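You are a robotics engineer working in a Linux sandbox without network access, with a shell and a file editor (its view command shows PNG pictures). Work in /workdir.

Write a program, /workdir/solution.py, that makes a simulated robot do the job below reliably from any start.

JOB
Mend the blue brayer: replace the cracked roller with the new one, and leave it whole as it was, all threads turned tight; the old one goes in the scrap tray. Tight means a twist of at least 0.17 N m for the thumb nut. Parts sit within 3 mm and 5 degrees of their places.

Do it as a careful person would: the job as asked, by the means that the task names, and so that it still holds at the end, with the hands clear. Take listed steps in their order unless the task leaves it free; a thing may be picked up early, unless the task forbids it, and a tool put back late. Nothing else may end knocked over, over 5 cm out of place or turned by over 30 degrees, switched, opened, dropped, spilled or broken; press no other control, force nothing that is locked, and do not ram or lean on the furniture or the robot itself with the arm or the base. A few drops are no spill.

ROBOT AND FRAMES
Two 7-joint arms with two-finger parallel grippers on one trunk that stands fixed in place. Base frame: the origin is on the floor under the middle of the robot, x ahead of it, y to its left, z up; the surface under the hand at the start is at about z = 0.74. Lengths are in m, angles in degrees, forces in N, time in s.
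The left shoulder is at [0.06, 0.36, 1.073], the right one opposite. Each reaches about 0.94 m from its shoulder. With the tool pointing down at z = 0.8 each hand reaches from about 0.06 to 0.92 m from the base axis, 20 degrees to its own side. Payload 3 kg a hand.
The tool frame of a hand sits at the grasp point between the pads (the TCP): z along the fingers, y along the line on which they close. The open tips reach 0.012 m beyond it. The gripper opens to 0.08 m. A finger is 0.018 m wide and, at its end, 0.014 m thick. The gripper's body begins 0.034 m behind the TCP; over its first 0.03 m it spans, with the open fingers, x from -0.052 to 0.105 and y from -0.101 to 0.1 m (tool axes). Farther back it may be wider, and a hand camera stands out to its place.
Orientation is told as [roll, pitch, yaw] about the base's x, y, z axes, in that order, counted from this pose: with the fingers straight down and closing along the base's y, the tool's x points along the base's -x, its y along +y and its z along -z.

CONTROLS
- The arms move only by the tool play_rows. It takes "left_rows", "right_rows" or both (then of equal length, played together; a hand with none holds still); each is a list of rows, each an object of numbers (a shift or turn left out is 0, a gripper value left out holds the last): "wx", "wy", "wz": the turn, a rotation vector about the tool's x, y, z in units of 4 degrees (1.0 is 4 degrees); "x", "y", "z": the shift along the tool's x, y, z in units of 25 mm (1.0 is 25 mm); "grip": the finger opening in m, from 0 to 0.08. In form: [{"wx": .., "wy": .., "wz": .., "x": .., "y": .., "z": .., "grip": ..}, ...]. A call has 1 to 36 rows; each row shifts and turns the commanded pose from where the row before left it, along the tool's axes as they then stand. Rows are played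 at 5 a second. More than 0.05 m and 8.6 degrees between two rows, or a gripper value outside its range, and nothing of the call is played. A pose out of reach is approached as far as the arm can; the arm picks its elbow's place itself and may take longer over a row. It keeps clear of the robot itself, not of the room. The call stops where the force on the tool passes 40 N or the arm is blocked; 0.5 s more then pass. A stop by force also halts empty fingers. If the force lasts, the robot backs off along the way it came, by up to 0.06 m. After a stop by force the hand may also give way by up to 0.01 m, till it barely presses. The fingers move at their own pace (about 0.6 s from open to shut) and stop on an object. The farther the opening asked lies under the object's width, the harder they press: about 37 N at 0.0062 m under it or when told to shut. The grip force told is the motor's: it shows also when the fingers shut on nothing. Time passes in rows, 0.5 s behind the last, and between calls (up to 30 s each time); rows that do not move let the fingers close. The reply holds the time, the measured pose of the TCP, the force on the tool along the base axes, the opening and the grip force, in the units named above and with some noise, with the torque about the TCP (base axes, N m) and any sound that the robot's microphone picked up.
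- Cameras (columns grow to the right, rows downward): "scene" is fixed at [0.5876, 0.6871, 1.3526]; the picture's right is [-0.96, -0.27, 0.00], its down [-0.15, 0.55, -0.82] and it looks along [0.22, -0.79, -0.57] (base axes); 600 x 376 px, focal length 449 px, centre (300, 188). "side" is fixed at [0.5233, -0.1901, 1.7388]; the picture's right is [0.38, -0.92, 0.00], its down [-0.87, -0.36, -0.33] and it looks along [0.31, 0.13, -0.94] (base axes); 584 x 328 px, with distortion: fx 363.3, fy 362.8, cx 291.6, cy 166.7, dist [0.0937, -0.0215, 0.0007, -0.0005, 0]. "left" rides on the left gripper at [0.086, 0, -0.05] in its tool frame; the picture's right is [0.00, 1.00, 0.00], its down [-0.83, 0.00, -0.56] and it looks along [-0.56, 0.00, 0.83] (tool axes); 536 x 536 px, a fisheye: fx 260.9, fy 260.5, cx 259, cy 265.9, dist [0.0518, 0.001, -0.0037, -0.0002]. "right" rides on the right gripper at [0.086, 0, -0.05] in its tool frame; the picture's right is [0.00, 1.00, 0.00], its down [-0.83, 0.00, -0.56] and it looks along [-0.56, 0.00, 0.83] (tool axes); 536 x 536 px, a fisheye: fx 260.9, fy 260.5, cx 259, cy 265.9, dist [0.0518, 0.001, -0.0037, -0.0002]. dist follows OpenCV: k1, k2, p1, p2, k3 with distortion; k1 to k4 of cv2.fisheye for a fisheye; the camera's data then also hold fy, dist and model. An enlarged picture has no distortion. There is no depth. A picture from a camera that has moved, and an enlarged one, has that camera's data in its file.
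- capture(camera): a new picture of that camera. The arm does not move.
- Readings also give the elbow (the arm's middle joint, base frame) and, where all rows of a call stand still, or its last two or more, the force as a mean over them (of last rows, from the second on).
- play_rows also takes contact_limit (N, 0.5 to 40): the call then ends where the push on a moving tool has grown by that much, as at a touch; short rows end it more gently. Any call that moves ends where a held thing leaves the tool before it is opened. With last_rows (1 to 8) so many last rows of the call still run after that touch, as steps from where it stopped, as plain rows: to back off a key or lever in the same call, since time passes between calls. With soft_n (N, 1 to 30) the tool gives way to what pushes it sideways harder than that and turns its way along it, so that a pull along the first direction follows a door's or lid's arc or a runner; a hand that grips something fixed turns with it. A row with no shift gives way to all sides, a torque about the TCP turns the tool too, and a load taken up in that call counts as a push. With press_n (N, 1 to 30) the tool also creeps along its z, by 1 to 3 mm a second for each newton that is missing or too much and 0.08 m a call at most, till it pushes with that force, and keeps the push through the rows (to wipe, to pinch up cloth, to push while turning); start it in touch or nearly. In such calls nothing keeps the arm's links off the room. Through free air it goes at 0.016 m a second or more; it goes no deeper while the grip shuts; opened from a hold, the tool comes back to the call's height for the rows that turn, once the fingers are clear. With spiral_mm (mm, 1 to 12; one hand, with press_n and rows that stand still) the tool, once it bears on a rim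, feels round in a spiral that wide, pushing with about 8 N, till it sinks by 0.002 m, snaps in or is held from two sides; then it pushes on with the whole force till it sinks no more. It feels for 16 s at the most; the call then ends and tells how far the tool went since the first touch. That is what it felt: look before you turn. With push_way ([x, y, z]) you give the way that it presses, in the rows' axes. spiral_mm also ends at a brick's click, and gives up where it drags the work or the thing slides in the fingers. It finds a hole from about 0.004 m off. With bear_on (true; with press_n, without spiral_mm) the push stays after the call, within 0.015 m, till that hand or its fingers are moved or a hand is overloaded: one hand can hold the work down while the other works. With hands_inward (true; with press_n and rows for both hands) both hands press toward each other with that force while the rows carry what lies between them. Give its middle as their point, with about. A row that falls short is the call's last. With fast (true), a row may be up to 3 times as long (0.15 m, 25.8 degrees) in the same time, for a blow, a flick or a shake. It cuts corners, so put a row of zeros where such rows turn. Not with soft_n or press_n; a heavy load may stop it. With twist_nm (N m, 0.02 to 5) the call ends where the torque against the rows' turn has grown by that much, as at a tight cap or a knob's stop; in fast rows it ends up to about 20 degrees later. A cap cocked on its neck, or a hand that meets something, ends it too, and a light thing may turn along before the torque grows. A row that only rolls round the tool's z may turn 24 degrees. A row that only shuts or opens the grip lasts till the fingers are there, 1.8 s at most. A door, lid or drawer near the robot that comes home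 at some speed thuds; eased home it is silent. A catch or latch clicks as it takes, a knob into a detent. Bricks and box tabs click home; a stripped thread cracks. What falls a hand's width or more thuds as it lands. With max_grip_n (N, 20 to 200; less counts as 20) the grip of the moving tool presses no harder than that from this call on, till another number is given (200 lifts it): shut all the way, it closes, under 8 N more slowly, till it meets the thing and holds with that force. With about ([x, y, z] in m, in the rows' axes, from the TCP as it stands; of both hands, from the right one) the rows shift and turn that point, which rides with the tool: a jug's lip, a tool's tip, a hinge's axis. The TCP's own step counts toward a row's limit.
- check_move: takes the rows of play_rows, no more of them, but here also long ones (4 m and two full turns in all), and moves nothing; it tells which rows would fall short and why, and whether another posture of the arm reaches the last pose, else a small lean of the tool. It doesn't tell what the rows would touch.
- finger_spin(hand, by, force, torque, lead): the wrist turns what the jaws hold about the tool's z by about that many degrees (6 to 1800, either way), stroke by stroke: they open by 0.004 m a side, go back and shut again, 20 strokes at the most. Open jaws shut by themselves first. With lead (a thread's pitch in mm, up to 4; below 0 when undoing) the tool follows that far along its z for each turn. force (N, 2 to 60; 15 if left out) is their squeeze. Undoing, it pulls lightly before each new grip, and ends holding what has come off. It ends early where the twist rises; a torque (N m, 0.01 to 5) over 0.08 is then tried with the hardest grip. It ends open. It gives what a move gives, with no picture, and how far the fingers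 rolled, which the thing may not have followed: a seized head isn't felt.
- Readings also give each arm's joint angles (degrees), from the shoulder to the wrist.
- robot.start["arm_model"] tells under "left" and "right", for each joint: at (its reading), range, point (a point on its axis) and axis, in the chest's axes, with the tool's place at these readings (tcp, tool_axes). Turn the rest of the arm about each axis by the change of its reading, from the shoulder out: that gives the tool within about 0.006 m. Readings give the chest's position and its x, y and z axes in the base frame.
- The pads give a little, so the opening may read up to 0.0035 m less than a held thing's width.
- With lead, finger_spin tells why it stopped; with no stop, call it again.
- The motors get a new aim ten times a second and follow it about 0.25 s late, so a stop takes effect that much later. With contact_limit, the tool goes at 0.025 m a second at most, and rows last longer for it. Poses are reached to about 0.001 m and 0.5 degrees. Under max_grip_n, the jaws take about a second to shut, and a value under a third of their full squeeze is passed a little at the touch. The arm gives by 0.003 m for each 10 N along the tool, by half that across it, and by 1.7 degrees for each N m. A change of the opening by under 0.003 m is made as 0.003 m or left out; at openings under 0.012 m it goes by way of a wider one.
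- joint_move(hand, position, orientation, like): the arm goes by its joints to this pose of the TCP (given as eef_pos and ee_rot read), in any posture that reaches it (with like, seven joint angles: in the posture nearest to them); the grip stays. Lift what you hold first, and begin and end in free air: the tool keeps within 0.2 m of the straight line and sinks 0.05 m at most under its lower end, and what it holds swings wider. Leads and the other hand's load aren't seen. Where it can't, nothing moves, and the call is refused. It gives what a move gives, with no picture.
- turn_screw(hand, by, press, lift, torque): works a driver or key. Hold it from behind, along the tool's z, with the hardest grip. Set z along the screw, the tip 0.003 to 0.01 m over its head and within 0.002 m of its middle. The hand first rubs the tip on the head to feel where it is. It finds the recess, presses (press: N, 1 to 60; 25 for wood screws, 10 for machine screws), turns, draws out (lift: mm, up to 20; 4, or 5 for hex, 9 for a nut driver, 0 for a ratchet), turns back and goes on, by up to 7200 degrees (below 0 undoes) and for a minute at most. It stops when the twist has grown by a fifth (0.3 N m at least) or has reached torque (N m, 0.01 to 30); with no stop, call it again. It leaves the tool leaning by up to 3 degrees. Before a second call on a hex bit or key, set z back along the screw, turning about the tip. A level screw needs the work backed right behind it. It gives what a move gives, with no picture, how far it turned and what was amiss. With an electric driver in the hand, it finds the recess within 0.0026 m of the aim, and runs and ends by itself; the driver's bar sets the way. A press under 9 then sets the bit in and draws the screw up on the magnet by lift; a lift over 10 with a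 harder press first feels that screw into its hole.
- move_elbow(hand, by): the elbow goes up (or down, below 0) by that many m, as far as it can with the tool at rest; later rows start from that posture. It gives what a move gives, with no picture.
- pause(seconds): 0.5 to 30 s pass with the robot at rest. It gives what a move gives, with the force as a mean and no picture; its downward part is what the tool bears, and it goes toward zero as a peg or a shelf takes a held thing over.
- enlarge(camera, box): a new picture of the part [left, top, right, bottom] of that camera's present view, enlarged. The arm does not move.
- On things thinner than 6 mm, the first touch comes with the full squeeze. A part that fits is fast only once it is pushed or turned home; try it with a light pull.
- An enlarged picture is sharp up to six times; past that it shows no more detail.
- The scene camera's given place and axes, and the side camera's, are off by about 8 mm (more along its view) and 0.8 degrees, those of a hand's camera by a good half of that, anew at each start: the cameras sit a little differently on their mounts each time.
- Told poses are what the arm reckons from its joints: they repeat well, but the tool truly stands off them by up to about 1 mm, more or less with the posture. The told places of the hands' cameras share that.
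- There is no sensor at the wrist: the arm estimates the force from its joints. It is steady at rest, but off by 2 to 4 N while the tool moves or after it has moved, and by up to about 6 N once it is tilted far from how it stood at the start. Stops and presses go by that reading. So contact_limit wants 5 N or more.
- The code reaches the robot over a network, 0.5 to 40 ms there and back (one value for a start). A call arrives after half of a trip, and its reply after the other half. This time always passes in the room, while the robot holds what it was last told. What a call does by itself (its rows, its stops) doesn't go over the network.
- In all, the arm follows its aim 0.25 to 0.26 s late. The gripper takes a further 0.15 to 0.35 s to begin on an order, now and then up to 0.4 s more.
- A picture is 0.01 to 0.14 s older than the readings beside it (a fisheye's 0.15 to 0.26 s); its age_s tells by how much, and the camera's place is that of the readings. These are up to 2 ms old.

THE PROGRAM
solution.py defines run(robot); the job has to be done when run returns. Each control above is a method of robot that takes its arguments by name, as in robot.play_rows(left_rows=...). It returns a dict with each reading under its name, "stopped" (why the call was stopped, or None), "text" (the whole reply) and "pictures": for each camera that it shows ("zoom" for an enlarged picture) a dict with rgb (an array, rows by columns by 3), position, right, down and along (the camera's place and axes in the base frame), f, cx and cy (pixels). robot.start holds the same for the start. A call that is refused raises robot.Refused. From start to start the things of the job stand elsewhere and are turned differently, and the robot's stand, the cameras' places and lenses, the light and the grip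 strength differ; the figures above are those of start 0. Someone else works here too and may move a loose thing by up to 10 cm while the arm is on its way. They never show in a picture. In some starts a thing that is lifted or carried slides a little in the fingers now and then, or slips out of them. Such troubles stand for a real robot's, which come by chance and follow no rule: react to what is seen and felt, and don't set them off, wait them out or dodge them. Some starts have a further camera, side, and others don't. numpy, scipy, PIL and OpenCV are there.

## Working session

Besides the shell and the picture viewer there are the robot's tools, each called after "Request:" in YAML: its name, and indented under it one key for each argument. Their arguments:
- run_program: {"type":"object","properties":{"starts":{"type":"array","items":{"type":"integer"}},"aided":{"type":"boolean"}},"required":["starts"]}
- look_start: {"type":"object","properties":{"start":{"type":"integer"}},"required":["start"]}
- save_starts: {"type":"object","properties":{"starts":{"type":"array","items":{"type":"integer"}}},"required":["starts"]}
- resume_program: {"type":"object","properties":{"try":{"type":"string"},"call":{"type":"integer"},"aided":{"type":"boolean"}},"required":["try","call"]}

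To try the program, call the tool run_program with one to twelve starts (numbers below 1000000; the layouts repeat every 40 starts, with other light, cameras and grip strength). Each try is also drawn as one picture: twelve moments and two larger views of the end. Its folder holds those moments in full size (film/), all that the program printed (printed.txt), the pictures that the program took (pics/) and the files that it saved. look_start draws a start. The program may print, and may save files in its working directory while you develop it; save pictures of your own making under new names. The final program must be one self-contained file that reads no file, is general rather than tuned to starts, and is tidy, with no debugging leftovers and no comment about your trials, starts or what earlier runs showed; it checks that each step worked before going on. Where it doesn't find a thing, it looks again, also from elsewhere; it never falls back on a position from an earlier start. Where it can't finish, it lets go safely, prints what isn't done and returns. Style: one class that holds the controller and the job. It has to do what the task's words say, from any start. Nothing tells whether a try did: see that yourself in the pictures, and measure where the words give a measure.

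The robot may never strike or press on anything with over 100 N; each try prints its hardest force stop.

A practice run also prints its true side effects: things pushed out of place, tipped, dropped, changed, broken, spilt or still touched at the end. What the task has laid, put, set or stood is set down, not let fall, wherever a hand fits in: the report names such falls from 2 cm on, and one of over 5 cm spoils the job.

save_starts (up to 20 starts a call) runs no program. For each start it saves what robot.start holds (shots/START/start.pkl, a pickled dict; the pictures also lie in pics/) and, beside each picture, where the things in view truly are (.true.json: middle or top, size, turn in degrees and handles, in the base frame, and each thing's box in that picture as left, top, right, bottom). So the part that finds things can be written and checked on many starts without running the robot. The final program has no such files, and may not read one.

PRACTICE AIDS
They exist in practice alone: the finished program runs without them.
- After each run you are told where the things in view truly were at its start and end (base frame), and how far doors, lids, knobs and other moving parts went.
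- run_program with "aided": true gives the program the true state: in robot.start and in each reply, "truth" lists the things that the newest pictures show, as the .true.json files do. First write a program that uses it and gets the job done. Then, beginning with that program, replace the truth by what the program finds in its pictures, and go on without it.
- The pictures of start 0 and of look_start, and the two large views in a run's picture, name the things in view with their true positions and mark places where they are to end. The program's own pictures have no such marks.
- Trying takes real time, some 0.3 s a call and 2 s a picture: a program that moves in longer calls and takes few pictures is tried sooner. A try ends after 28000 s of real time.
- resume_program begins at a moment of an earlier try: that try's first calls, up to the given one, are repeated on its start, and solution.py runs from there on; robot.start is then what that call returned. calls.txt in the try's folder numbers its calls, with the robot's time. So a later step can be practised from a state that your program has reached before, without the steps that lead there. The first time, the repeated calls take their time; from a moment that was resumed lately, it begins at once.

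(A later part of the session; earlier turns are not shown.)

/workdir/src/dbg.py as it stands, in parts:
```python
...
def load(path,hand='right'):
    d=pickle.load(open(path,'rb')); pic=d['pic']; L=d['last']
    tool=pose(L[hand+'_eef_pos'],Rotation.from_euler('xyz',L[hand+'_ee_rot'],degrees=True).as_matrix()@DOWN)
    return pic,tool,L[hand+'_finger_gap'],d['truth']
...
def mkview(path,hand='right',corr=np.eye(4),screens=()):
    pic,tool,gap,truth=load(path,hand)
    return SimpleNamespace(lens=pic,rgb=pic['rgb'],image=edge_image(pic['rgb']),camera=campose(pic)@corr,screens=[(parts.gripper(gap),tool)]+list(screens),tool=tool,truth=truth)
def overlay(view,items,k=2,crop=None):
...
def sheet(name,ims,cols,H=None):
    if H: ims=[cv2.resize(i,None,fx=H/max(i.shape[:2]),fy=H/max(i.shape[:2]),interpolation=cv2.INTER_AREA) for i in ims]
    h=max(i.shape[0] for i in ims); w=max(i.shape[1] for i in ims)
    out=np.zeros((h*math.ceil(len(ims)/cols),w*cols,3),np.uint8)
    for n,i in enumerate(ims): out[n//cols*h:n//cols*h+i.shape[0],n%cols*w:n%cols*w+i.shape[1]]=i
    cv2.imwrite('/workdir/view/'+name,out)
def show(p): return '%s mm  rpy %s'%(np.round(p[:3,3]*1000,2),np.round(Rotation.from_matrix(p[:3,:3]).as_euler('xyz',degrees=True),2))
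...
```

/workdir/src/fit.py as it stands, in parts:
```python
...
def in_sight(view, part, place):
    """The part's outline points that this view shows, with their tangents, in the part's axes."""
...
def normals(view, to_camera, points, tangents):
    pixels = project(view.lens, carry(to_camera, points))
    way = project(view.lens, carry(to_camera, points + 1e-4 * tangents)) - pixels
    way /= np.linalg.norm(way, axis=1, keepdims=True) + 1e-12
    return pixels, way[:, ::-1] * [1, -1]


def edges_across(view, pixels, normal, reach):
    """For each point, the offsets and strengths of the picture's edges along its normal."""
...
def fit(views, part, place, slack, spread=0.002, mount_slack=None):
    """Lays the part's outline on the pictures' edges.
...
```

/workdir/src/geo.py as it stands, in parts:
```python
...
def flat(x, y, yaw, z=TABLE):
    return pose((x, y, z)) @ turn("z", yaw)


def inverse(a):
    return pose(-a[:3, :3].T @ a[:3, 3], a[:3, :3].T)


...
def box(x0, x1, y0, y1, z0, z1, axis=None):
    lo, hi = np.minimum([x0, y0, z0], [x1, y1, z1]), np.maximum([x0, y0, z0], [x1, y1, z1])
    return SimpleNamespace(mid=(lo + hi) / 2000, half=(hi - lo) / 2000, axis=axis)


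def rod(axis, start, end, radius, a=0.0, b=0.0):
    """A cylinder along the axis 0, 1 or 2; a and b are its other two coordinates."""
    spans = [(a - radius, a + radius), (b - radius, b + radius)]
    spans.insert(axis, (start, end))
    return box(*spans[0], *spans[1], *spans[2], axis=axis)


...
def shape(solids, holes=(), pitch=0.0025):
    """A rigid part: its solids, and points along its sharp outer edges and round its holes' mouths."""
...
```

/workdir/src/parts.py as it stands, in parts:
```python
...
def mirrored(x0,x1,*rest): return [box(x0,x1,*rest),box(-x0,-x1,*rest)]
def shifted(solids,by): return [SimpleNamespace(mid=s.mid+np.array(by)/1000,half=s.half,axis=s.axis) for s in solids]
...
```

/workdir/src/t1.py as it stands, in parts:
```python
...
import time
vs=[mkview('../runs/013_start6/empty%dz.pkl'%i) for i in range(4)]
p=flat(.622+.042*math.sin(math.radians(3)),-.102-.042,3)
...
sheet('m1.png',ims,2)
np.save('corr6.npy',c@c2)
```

View /workdir/view/m1.png

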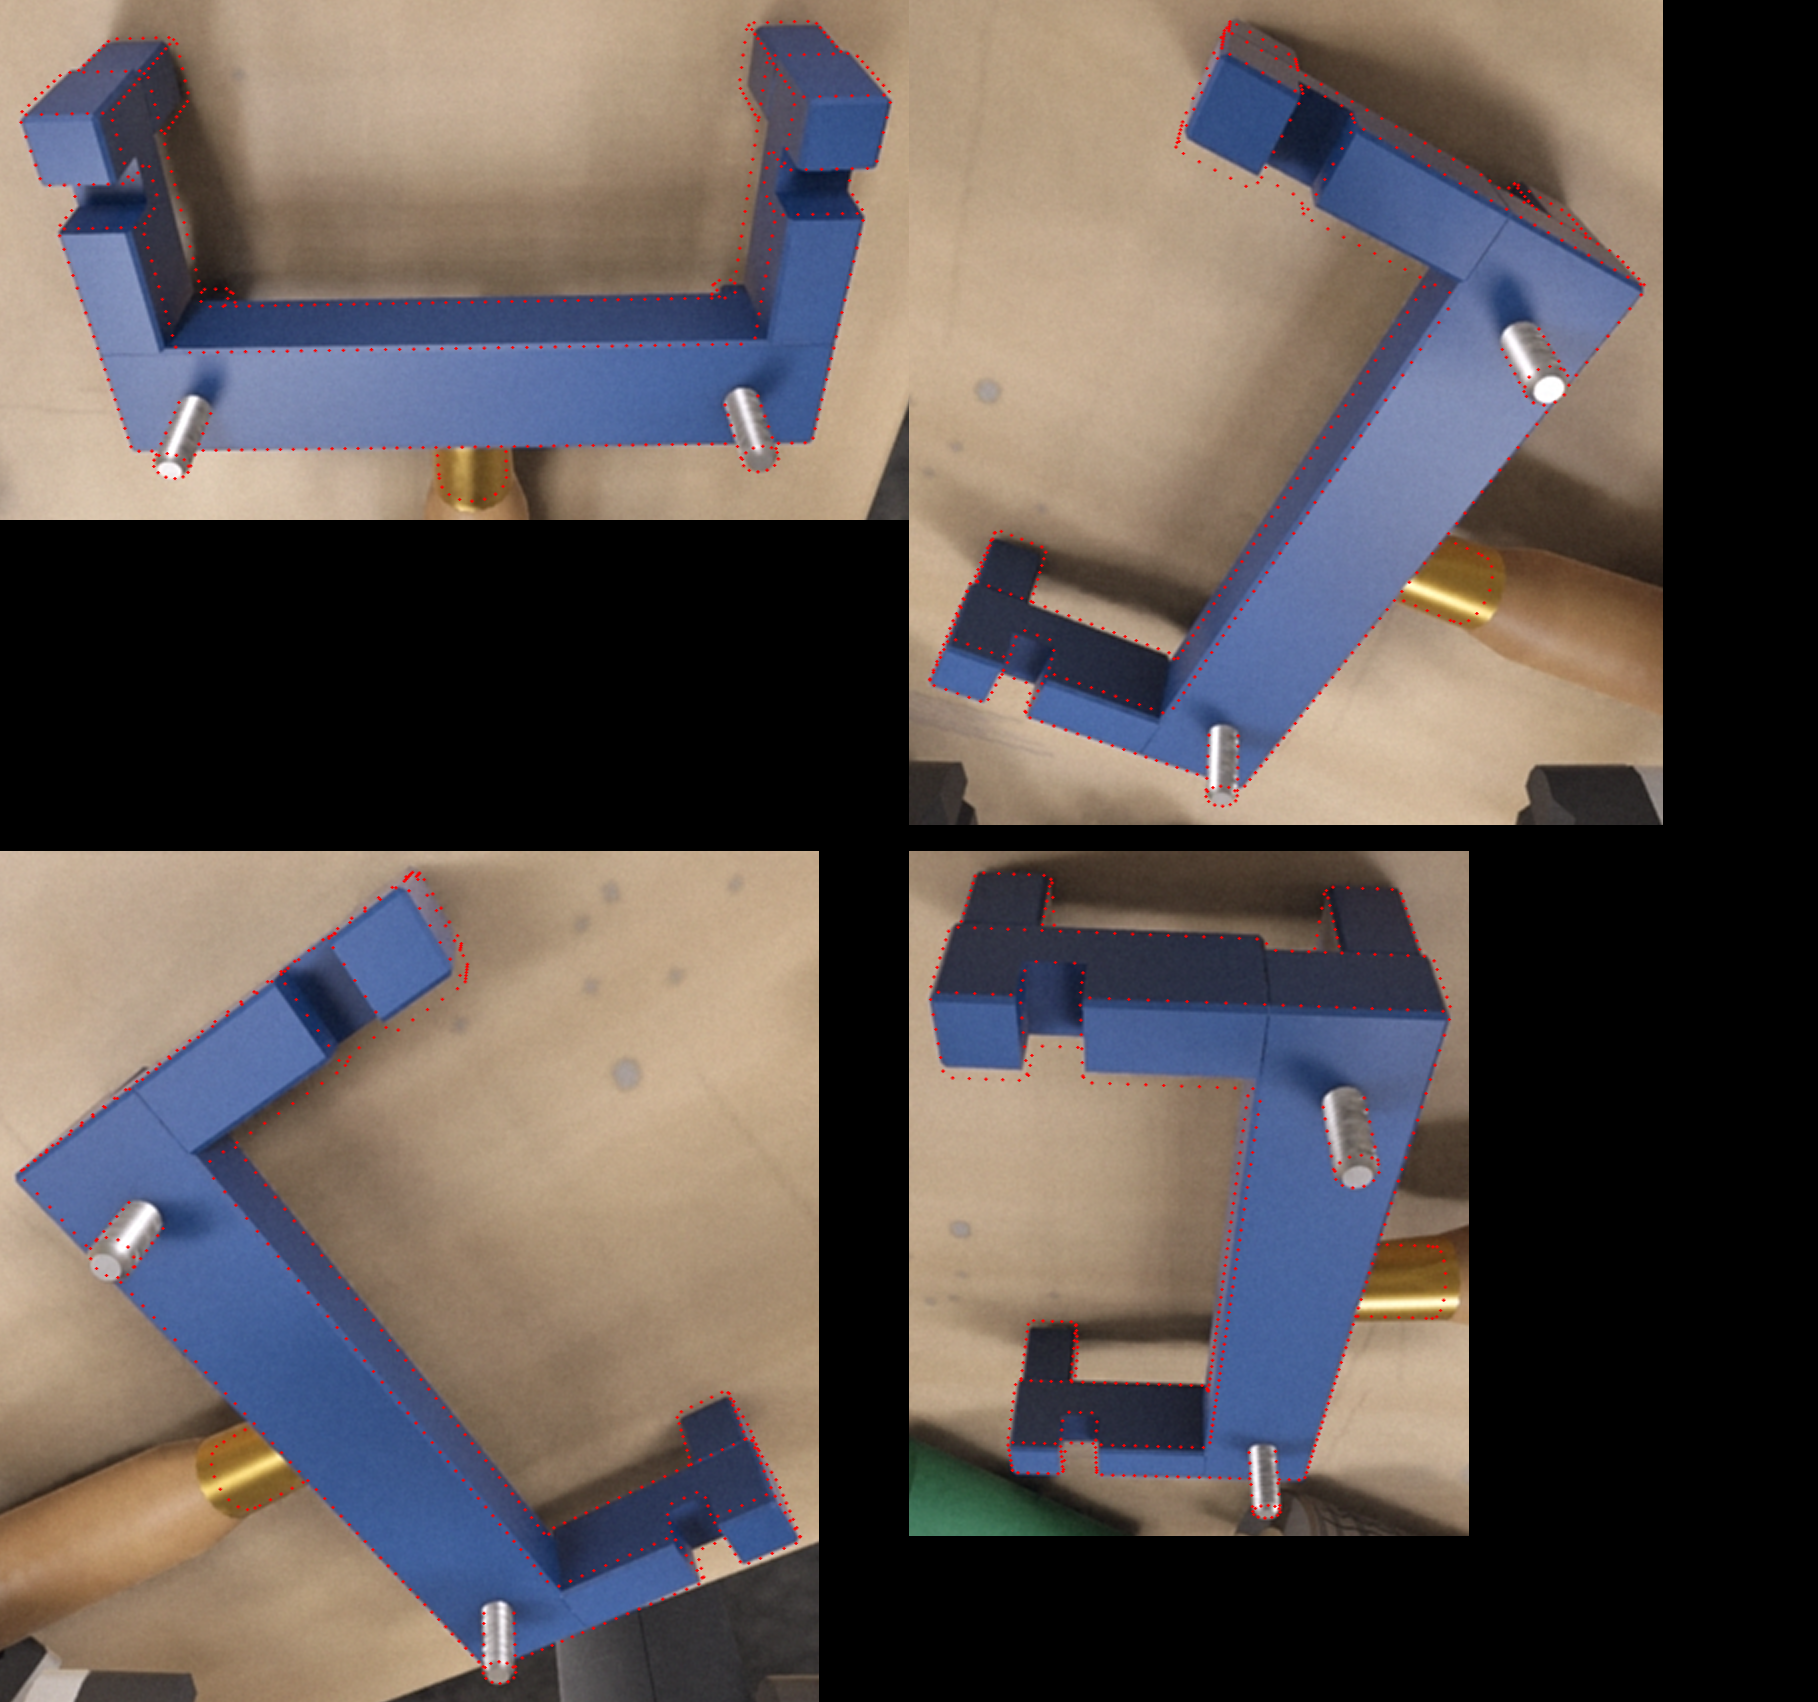

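```bash
cd /workdir/src && cat > t2.py <<'EOF'
from dbg import *
from parts import mirrored,shifted
import time,json
D=dict(fu=65,bv=13,bz=22,top=36,ai=53,az=19,av=58,s0=38,s1=46,sz=27.5,l0=53.5,l1=64.5,lv0=57,lv1=45,lv2=0,lv3=12,st=51.5,sr=3,fe=30,fr=8,fz=28,
       rr=21.5,rl=49,pl=64,pr=3,rz=30.5,rv=42,ku=65,kv=12.5,kv2=12.5,ki=53,ka=56.5,kt=5,gu=13,gv=7,gt=20,kh=3.4,nr=12.2,nk=6,nt=16,nc=8,nh=3,
       hr=13,h0=50,h1=135)
def build(D):
    d=SimpleNamespace(**D)
    frame=[box(-d.fu,d.fu,-d.bv,d.bv,d.bz,d.top),*mirrored(d.ai,d.fu,-d.s0,-d.bv,d.az,d.top),*mirrored(d.ai,d.fu,-d.s1,-d.s0,d.az,d.sz),*mirrored(d.ai,d.fu,-d.av,-d.s1,d.az,d.top),
       *mirrored(d.l0,d.l1,-d.lv0,-d.lv1,0,d.az),*mirrored(d.l0,d.l1,d.lv2,d.lv3,0,d.bz),rod(2,d.top,d.st,d.sr,-50,0),rod(2,d.top,d.st,d.sr,50,0),
       rod(1,d.bv,d.fe,d.fr,0,d.fz)]
    roller=[rod(0,-d.rl,d.rl,d.rr),rod(0,-d.pl,d.pl,d.pr)]
    keeper=[box(-d.ku,d.ku,-d.kv2,d.kv,0,d.kt),*mirrored(d.ki,d.ku,-d.ka,-d.kv2,0,d.kt),box(-d.gu,d.gu,-d.gv,d.gv,d.kt,d.gt)]
    nut=[rod(2,d.nk,d.nt,d.nr),rod(2,0,d.nk,d.nc)]
    rs=shifted(roller,(0,-d.rv,d.rz)); z=d.top+d.kt
    return dict(frame=lambda:shape(frame),open=lambda:shape(frame+rs),roller=lambda:shape(roller),keeper=lambda:shape(keeper,[rod(2,0,d.kt,d.kh,-50),rod(2,0,d.kt,d.kh,50)]),
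      nut=lambda:shape(nut,[rod(2,0,d.nt,d.nh)],pitch=.0012),
      nonuts=lambda:shape(frame+rs+shifted(keeper,(0,0,d.top))),
      whole=lambda:shape(frame+rs+shifted(keeper,(0,0,d.top))+shifted(nut,(-50,0,z))+shifted(nut,(50,0,z)),[rod(2,z+d.nt-.01,z+d.nt,d.nh,-50),rod(2,z+d.nt-.01,z+d.nt,d.nh,50)]))
c6=np.load('corr6.npy')
G=[('frame',[mkview('../runs/013_start6/empty%dz.pkl'%i,corr=c6) for i in range(4)],flat(.6245,-.1441,2.5),1),
   ('open',[mkview('../runs/012_start6/bare%dz.pkl'%i,corr=c6) for i in range(4)],flat(.620,-.148,1),1),
   ('whole',[mkview('../runs/011_start6/cal%dz.pkl'%i,corr=c6) for i in range(3)],flat(.620,-.148,1),1),
   ('whole',[mkview('../runs/003_start0/z%d.pkl'%i) for i in range(7)],flat(.777,-.117,-17),1),
   ('keeper',[mkview('../runs/012_start6/keeperparkedz.pkl',corr=c6)],flat(.6205,-.460,1),0),
   ('nut',[mkview('../runs/011_start6/parked0z.pkl',corr=c6)],flat(.570,-.290,1),0),
   ('nut',[mkview('../runs/011_start6/parked1z.pkl',corr=c6)],flat(.569,-.339,1),0),
   ('roller',[mkview('../runs/013_start6/new%dz.pkl'%i,corr=c6) for i in range(2)],flat(.775,-.205,-131,.7615),0)]
G=[list(g) for g in G]
def score(D,idx):
    B=build(D); tot=0; cache={}
    for i in idx:
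        name,vs,p,_=G[i]
        if name not in cache: cache[name]=B[name]()
        for v,q in zip(vs,PP[i]):
            pts,t=in_sight(v,cache[name],q); px,n=normals(v,inverse(v.camera)@q,pts,t)
            o,s=edges_across(v,px,n,4); tot+=((s*np.exp(-.5*(o/1.0)**2)).max(1)-0.25).sum()
    return tot
use={'fu bv bz top ai az av s0 s1 sz l0 l1 lv0 lv1 lv2 lv3 st sr fe fr fz':[0,1,3],'rr rl pl pr rz rv':[1,2,7],'ku kv kv2 ki ka kt gu gv gt kh':[2,3,4],'nr nk nt nc nh':[2,3,5,6]}
for it in range(4):
    B=build(D); PP=[]
    for g in G:
        name,vs,p,cal=g; S=B[name]()
        p,sc,c=fit(vs,S,p,[.003,.003,1e-5,1e-5,1e-5,.03],0.005 if it==0 else .001,[.005]*3+[.01]*3 if cal else None)
        for v in vs: v.camera=v.camera@c
        g[2]=p; print(name,show(p),'%.2f'%sc,show(c))
        PP.append([fit([v],S,p,[.0005]*3+[.002]*3,.0006)[0] for v in vs])
    for keys,idx in use.items():
        for k in keys.split():
            if k=='top': continue
            steps=[-2,-1,-.5,0,.5,1,2] if it==0 else [-.5,-.25,0,.25,.5] if it<3 else [-.2,-.1,0,.1,.2]
            sc=[score({**D,k:D[k]+s},idx) for s in steps]; D[k]=round(D[k]+steps[int(np.argmax(sc))],2)
    print(D,flush=True)
json.dump(D,open('dims.json','w'))
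B=build(D)
sheet('m1.png',[overlay(G[i][1][j],[(B[G[i][0]](),PP[i][j])],2,20) for i,j in[(3,6),(3,5),(1,1),(4,0)]],2)
sheet('m2.png',[overlay(G[i][1][j],[(B[G[i][0]](),PP[i][j])],k,20) for i,j,k in[(5,0,5),(7,0,2),(7,1,2),(2,1,2)]],2)
EOF
time python3 t2.py
```

```text
frame [ 624.56 -143.99  740.  ] mm  rpy [-0.    0.    2.24] 0.64 [ 0.81 -0.34 -0.33] mm  rpy [-0.17 -0.24  0.25]
open [ 620.25 -147.81  740.  ] mm  rpy [-0.    0.    0.98] 0.47 [-0.74 -0.25 -0.11] mm  rpy [-0.17  0.34 -0.23]
whole [ 620.34 -148.49  740.  ] mm  rpy [-0.    0.    0.96] 0.57 [ 0.21 -0.52  0.62] mm  rpy [-0.1   0.03 -0.02]
whole [ 776.54 -117.84  740.  ] mm  rpy [ -0.    -0.   -17.75] 0.49 [-2.38  1.76  3.68] mm  rpy [-0.29 -0.33  0.2 ]
keeper [ 620.81 -460.41  740.  ] mm  rpy [-0.   0.   0.5] 0.64 [0. 0. 0.] mm  rpy [0. 0. 0.]
nut [ 570.29 -289.93  740.  ] mm  rpy [-0. -0.  1.] 0.78 [0. 0. 0.] mm  rpy [0. 0. 0.]
nut [ 569.67 -338.69  740.  ] mm  rpy [-0. -0.  1.] 0.75 [0. 0. 0.] mm  rpy [0. 0. 0.]
roller [ 774.35 -205.77  761.5 ] mm  rpy [   0.     -0.   -131.43] 0.35 [0. 0. 0.] mm  rpy [0. 0. 0.]
{'fu': 65, 'bv': 13, 'bz': 22, 'top': 36, 'ai': 53, 'az': 18, 'av': 57.5, 's0': 37.5, 's1': 46.5, 'sz': 27.5, 'l0': 53.5, 'l1': 64.5, 'lv0': 56.5, 'lv1': 45, 'lv2': 0.5, 'lv3': 11.5, 'st': 52.0, 'sr': 3, 'fe': 30, 'fr': 8, 'fz': 27.5, 'rr': 22.0, 'rl': 50, 'pl': 65, 'pr': 3.5, 'rz': 31.5, 'rv': 42, 'ku': 65, 'kv': 12.5, 'kv2': 12.5, 'ki': 53, 'ka': 56.5, 'kt': 5, 'gu': 13, 'gv': 9, 'gt': 18, 'kh': 3.4, 'nr': 12.2, 'nk': 6.5, 'nt': 16, 'nc': 9, 'nh': 3, 'hr': 13, 'h0': 50, 'h1': 135}
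frame [ 624.72 -144.12  740.  ] mm  rpy [-0.    0.    1.99] 0.67 [ 0.24 -0.46  0.32] mm  rpy [-0.12 -0.1   0.2 ]
open [ 620.24 -147.89  740.  ] mm  rpy [-0.    0.    0.99] 0.64 [-0.15  0.13 -0.03] mm  rpy [ 0.04  0.05 -0.03]
whole [ 620.31 -148.32  740.  ] mm  rpy [0.   0.   0.97] 0.69 [ 0.15  0.11 -0.49] mm  rpy [-0.02 -0.05  0.01]
whole [ 776.51 -118.07  740.  ] mm  rpy [ -0.    -0.   -17.87] 0.51 [ 0.51  0.46 -0.42] mm  rpy [-0.01 -0.19 -0.  ]
keeper [ 620.79 -460.45  740.  ] mm  rpy [-0.   -0.    0.52] 0.61 [0. 0. 0.] mm  rpy [0. 0. 0.]
nut [ 570.32 -290.07  740.  ] mm  rpy [-0. -0.  1.] 0.77 [0. 0. 0.] mm  rpy [0. 0. 0.]
nut [ 569.72 -338.84  740.  ] mm  rpy [-0. -0.  1.] 0.76 [0. 0. 0.] mm  rpy [0. 0. 0.]
roller [ 775.25 -205.33  761.5 ] mm  rpy [   0.    -0.  -131.7] 0.48 [0. 0. 0.] mm  rpy [0. 0. 0.]
{'fu': 65, 'bv': 12.75, 'bz': 21.5, 'top': 36, 'ai': 53, 'az': 17.75, 'av': 57.5, 's0': 37.25, 's1': 46.25, 'sz': 27.25, 'l0': 53.0, 'l1': 64.75, 'lv0': 56.5, 'lv1': 45.25, 'lv2': 0.25, 'lv3': 11.0, 'st': 51.75, 'sr': 3, 'fe': 30.5, 'fr': 8, 'fz': 27.5, 'rr': 22.0, 'rl': 49.75, 'pl': 65, 'pr': 3.75, 'rz': 31.5, 'rv': 42, 'ku': 65, 'kv': 12.25, 'kv2': 12.75, 'ki': 53.25, 'ka': 56.75, 'kt': 5.25, 'gu': 13, 'gv': 9, 'gt': 17.75, 'kh': 3.4, 'nr': 12.45, 'nk': 7.0, 'nt': 15.75, 'nc': 9.25, 'nh': 3.25, 'hr': 13, 'h0': 50, 'h1': 135}
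frame [ 624.75 -144.31  740.  ] mm  rpy [-0.    0.    1.89] 0.77 [ 0.2   0.33 -0.17] mm  rpy [ 0.12 -0.05  0.09]
open [ 620.29 -147.95  740.  ] mm  rpy [-0.    0.    0.92] 0.72 [ 0.22 -0.2  -0.2 ] mm  rpy [-0.1  -0.09  0.04]
whole [ 620.34 -148.27  740.  ] mm  rpy [-0.    0.    0.91] 0.70 [-0.04 -0.22 -0.24] mm  rpy [-0.09  0.    0.08]
whole [ 776.57 -118.07  740.  ] mm  rpy [  0.   -0.  -17.8] 0.54 [ 0.1   0.41 -0.23] mm  rpy [ 0.08  0.02 -0.01]
keeper [ 620.83 -460.33  740.  ] mm  rpy [-0.    0.    0.57] 0.70 [0. 0. 0.] mm  rpy [0. 0. 0.]
nut [ 570.26 -290.04  740.  ] mm  rpy [-0. -0.  1.] 0.81 [0. 0. 0.] mm  rpy [0. 0. 0.]
nut [ 569.62 -338.77  740.  ] mm  rpy [-0. -0.  1.] 0.81 [0. 0. 0.] mm  rpy [0. 0. 0.]
roller [ 775.23 -205.48  761.5 ] mm  rpy [  -0.     -0.   -131.54] 0.46 [0. 0. 0.] mm  rpy [0. 0. 0.]
{'fu': 65, 'bv': 12.5, 'bz': 21.5, 'top': 36, 'ai': 53, 'az': 17.25, 'av': 57.5, 's0': 37.25, 's1': 46.0, 'sz': 27.25, 'l0': 53.25, 'l1': 64.75, 'lv0': 56.5, 'lv1': 45.0, 'lv2': 0.25, 'lv3': 11.0, 'st': 52.0, 'sr': 3, 'fe': 30.75, 'fr': 8, 'fz': 27.5, 'rr': 22.0, 'rl': 49.75, 'pl': 65, 'pr': 3.75, 'rz': 31.5, 'rv': 42, 'ku': 65, 'kv': 12.25, 'kv2': 13.0, 'ki': 53.25, 'ka': 56.75, 'kt': 5.5, 'gu': 13, 'gv': 8.75, 'gt': 17.5, 'kh': 3.4, 'nr': 12.45, 'nk': 6.75, 'nt': 15.75, 'nc': 9.25, 'nh': 3.25, 'hr': 13, 'h0': 50, 'h1': 135}
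frame [ 624.82 -144.44  740.  ] mm  rpy [-0.    0.    1.76] 0.76 [0.28 0.19 0.06] mm  rpy [ 0.07 -0.1   0.09]
open [ 620.3  -148.01  740.  ] mm  rpy [-0.    0.    0.91] 0.72 [0.01 0.04 0.09] mm  rpy [ 0.03 -0.    0.01]
whole [ 620.34 -148.24  740.  ] mm  rpy [-0.    0.    0.83] 0.71 [ 0.    0.06 -0.15] mm  rpy [-0.   -0.    0.09]
whole [ 776.64 -117.84  740.  ] mm  rpy [ -0.     0.   -17.65] 0.56 [-0.05  0.58 -0.  ] mm  rpy [ 0.12  0.05 -0.13]
keeper [ 620.86 -460.38  740.  ] mm  rpy [-0.    0.    0.56] 0.74 [0. 0. 0.] mm  rpy [0. 0. 0.]
nut [ 570.26 -289.99  740.  ] mm  rpy [-0. -0.  1.] 0.80 [0. 0. 0.] mm  rpy [0. 0. 0.]
nut [ 569.61 -338.73  740.  ] mm  rpy [-0. -0.  1.] 0.81 [0. 0. 0.] mm  rpy [0. 0. 0.]
roller [ 775.23 -205.48  761.5 ] mm  rpy [  -0.     -0.   -131.53] 0.46 [0. 0. 0.] mm  rpy [0. 0. 0.]
{'fu': 65, 'bv': 12.5, 'bz': 21.5, 'top': 36, 'ai': 53.1, 'az': 17.25, 'av': 57.5, 's0': 37.15, 's1': 46.1, 'sz': 27.15, 'l0': 53.25, 'l1': 64.85, 'lv0': 56.5, 'lv1': 45.1, 'lv2': 0.35, 'lv3': 10.9, 'st': 52.2, 'sr': 3, 'fe': 30.85, 'fr': 8, 'fz': 27.5, 'rr': 22.0, 'rl': 49.65, 'pl': 65.1, 'pr': 3.85, 'rz': 31.6, 'rv': 41.9, 'ku': 64.9, 'kv': 12.25, 'kv2': 12.9, 'ki': 53.35, 'ka': 56.75, 'kt': 5.6, 'gu': 13.1, 'gv': 8.75, 'gt': 17.5, 'kh': 3.4, 'nr': 12.45, 'nk': 6.85, 'nt': 15.75, 'nc': 9.45, 'nh': 3.25, 'hr': 13, 'h0': 50, 'h1': 135}
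real	1m29.885s
user	1m28.651s
sys	0m0.260s
```

View /workdir/view/m1.png

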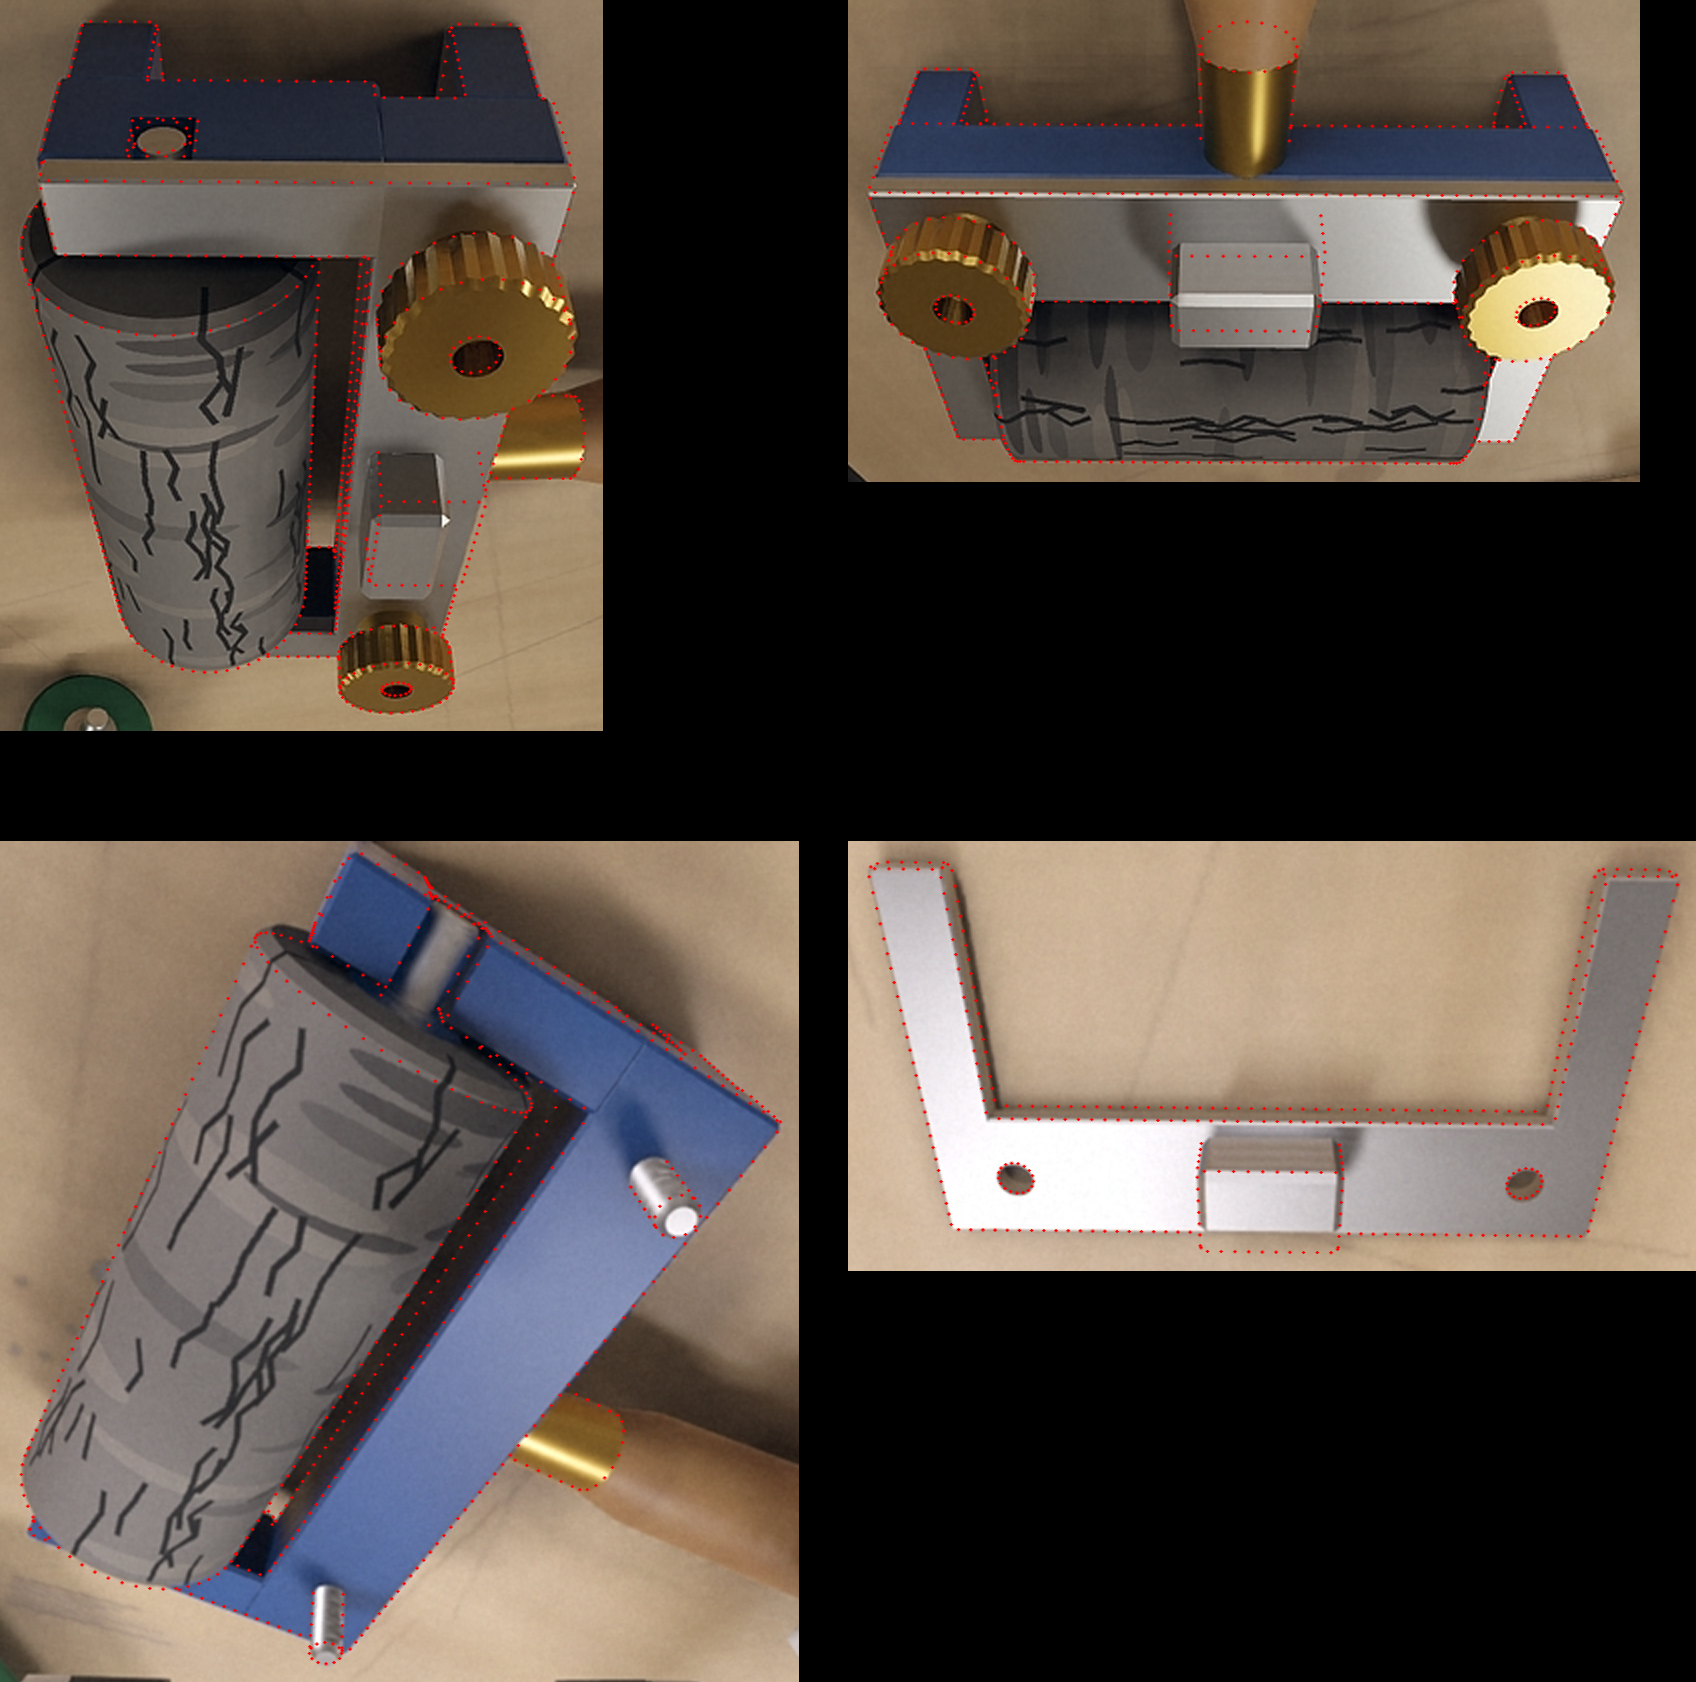

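View /workdir/view/m2.png

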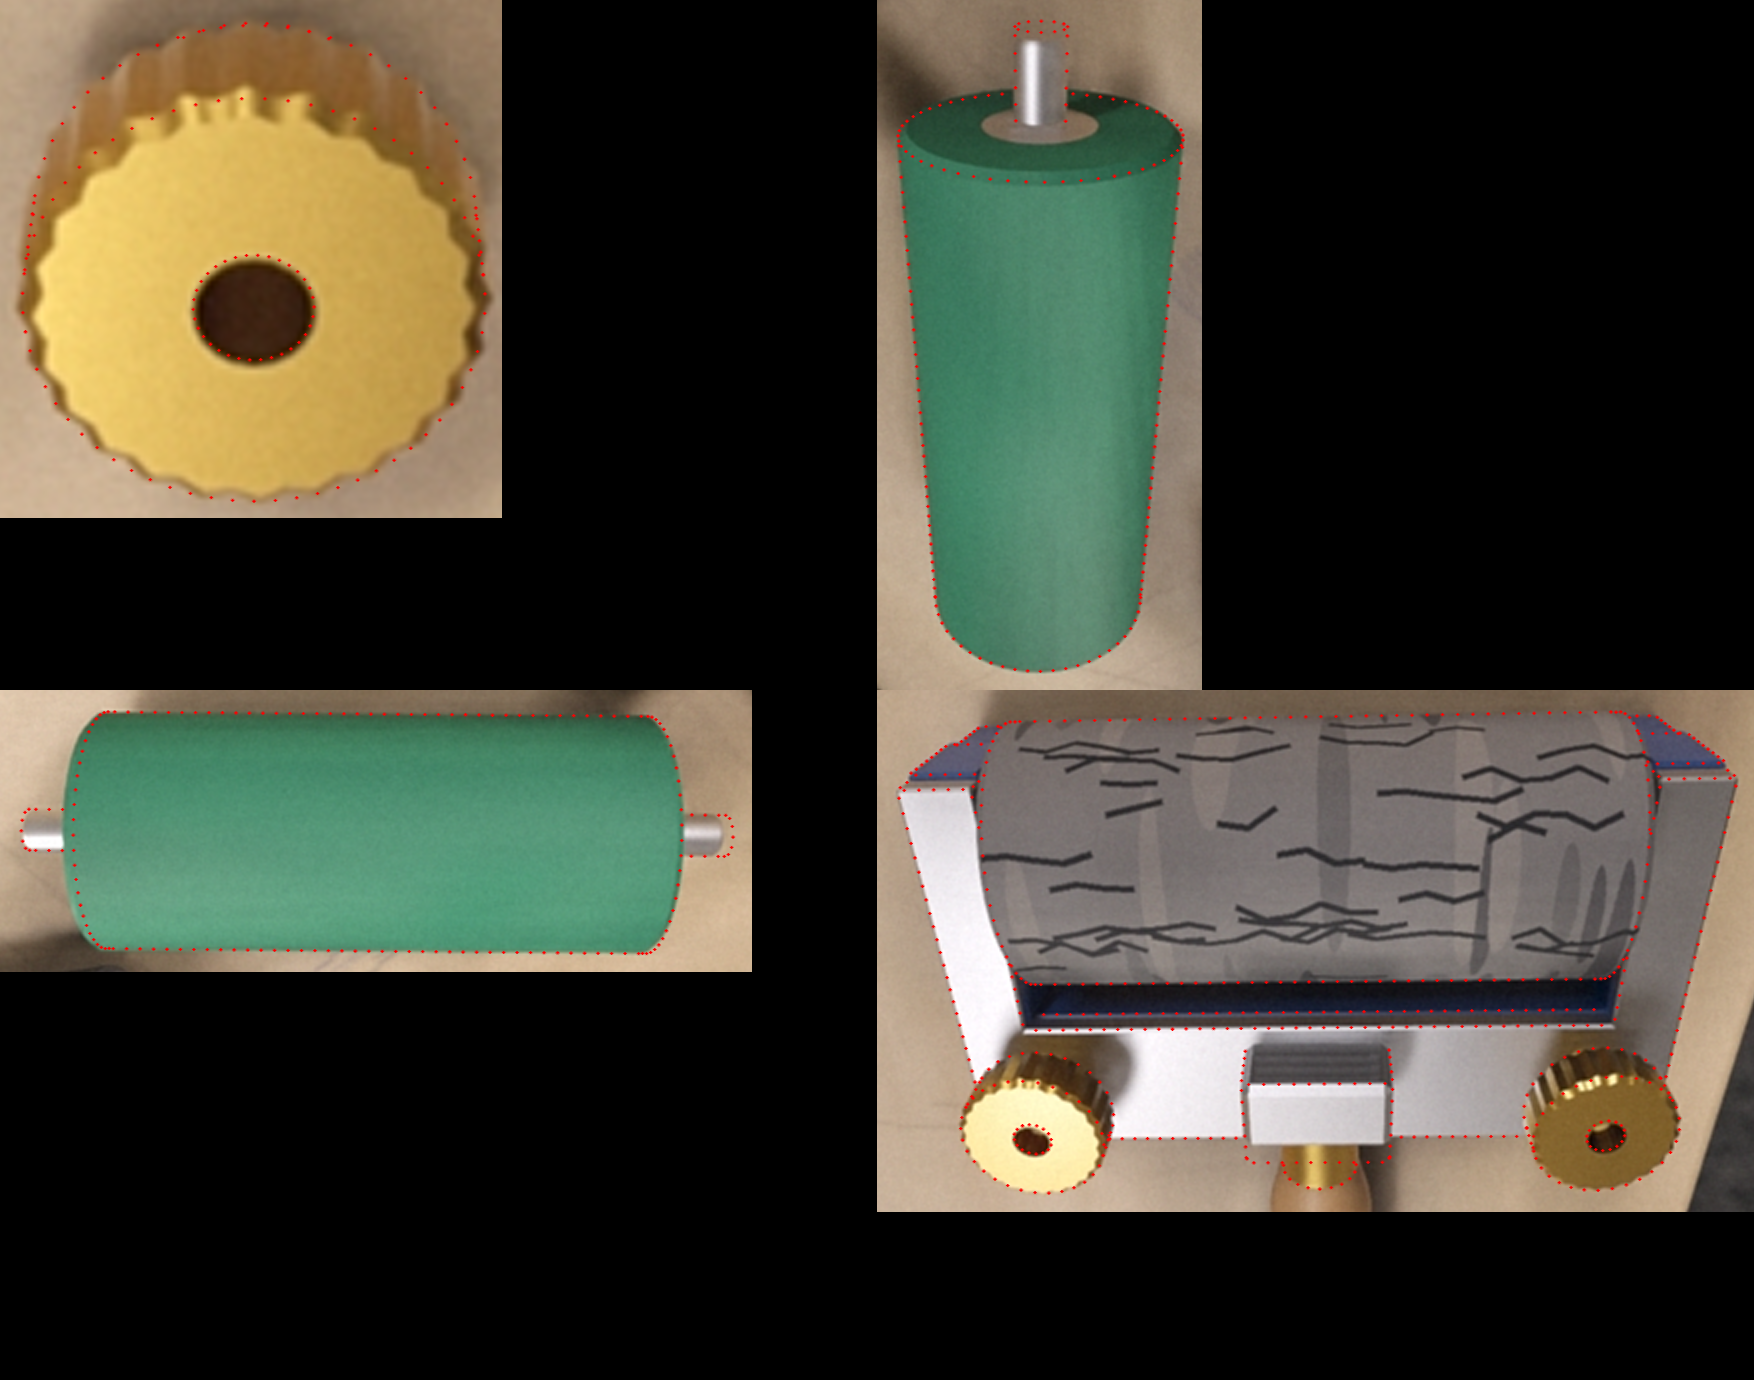

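```bash
cd /workdir/src && python3 - <<'EOF'
import json,glob,collections
S=collections.defaultdict(set)
for f in glob.glob('../shots/*/pics/*.true.json'):
    d=json.load(open(f))
    for t in (d['things'] if isinstance(d,dict) and 'things' in d else d):
        if isinstance(t,dict): S[t['name']].add(tuple(t['size']))
print(dict(S))
EOF
python3 - <<'EOF'
import re
s=open('t2.py').read()
s=s.replace("def build(D):","D=json.load(open('dims.json')); D.update(gv=10,gv2=4,gt=19.5,rl=49.5,rl2=51,rr2=20.5,pl=64,pr=3.5,rr=21.75,wr=9,rz=31,kt=5.25,kv=12.5,kv2=12.5,s0=37.75,s1=46.25)\ndef build(D):")
s=s.replace("box(-d.gu,d.gu,-d.gv,d.gv,d.kt,d.gt)","box(-d.gu,d.gu,-d.gv,d.gv2,d.kt,d.gt)")
s=s.replace("roller=[rod(0,-d.rl,d.rl,d.rr),","roller=[rod(0,-d.rl,d.rl,d.rr),rod(0,-d.rl2,d.rl2,d.rr2),")
s=s.replace("'rr rl pl pr rz rv'","'rr rl rl2 rr2 pl pr rz rv'").replace("gu gv gt","gu gv gv2 gt")
s=s.replace("[-2,-1,-.5,0,.5,1,2] if it==0","[-1,-.5,0,.5,1] if it==0").replace("open('dims.json','w')","open('dims2.json','w')")
s=s.replace("[0,1,3]","[1,2,3]").replace("[1,2,7]","[1,2,3,7]")
open('t2.py','w').write(s)
EOF
python3 t2.py | tail -9
```

```text
{'brayer frame': {(0.13, 0.2, 0.052)}, 'new roller': {(0.128, 0.043, 0.043)}, 'keeper plate': {(0.13, 0.069, 0.02)}, 'thumb nut': {(0.025, 0.025, 0.016)}, 'cracked roller': {(0.128, 0.043, 0.043)}, 'scrap': {(0.114, 0.174)}, 'scrap tray': {(0.12, 0.18, 0.03)}, 'roller cradle': {(0.13, 0.126, 0.036)}, 'leaflet': {(0.42, 0.193, 0.265)}}
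frame [ 624.86 -144.46  740.  ] mm  rpy [-0.    0.    1.62] 0.76 [0.32 0.02 0.01] mm  rpy [ 0.   -0.11  0.15]
open [ 620.18 -148.11  740.  ] mm  rpy [-0.   -0.    1.04] 0.68 [ 0.05 -0.02  0.01] mm  rpy [-0.01 -0.02  0.01]
whole [ 620.42 -148.29  740.  ] mm  rpy [-0.    0.    0.46] 0.73 [ 0.25 -0.05  0.04] mm  rpy [-0.01 -0.09  0.11]
whole [ 776.67 -117.88  740.  ] mm  rpy [ -0.     0.   -17.48] 0.57 [ 0.1  -0.02  0.13] mm  rpy [-0.01 -0.02 -0.  ]
keeper [ 620.84 -460.24  740.  ] mm  rpy [-0.    0.    0.56] 0.75 [0. 0. 0.] mm  rpy [0. 0. 0.]
nut [ 570.27 -289.99  740.  ] mm  rpy [-0.  0.  1.] 0.80 [0. 0. 0.] mm  rpy [0. 0. 0.]
nut [ 569.61 -338.72  740.  ] mm  rpy [ 0. -0.  1.] 0.81 [0. 0. 0.] mm  rpy [0. 0. 0.]
roller [ 775.6 -205.1  761.5] mm  rpy [  -0.     -0.   -131.38] 0.51 [0. 0. 0.] mm  rpy [0. 0. 0.]
{'fu': 65, 'bv': 12.5, 'bz': 21.85, 'top': 36, 'ai': 53.45, 'az': 16.55, 'av': 57.5, 's0': 37.15, 's1': 46.1, 'sz': 26.4, 'l0': 53.5, 'l1': 64.85, 'lv0': 56.5, 'lv1': 45.0, 'lv2': 0.35, 'lv3': 10.8, 'st': 52.05, 'sr': 2.9, 'fe': 30.75, 'fr': 8, 'fz': 27.25, 'rr': 22.0, 'rl': 49.5, 'pl': 64.15, 'pr': 3.25, 'rz': 31, 'rv': 41.9, 'ku': 64.65, 'kv': 12.25, 'kv2': 12.9, 'ki': 53.35, 'ka': 56.75, 'kt': 5.25, 'gu': 12.85, 'gv': 10.35, 'gt': 19.7, 'kh': 3.4, 'nr': 12.55, 'nk': 6.95, 'nt': 15.75, 'nc': 9.45, 'nh': 3.25, 'hr': 13, 'h0': 50, 'h1': 135, 'gv2': 2.6, 'rl2': 51.1, 'rr2': 20.5, 'wr': 9}
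```

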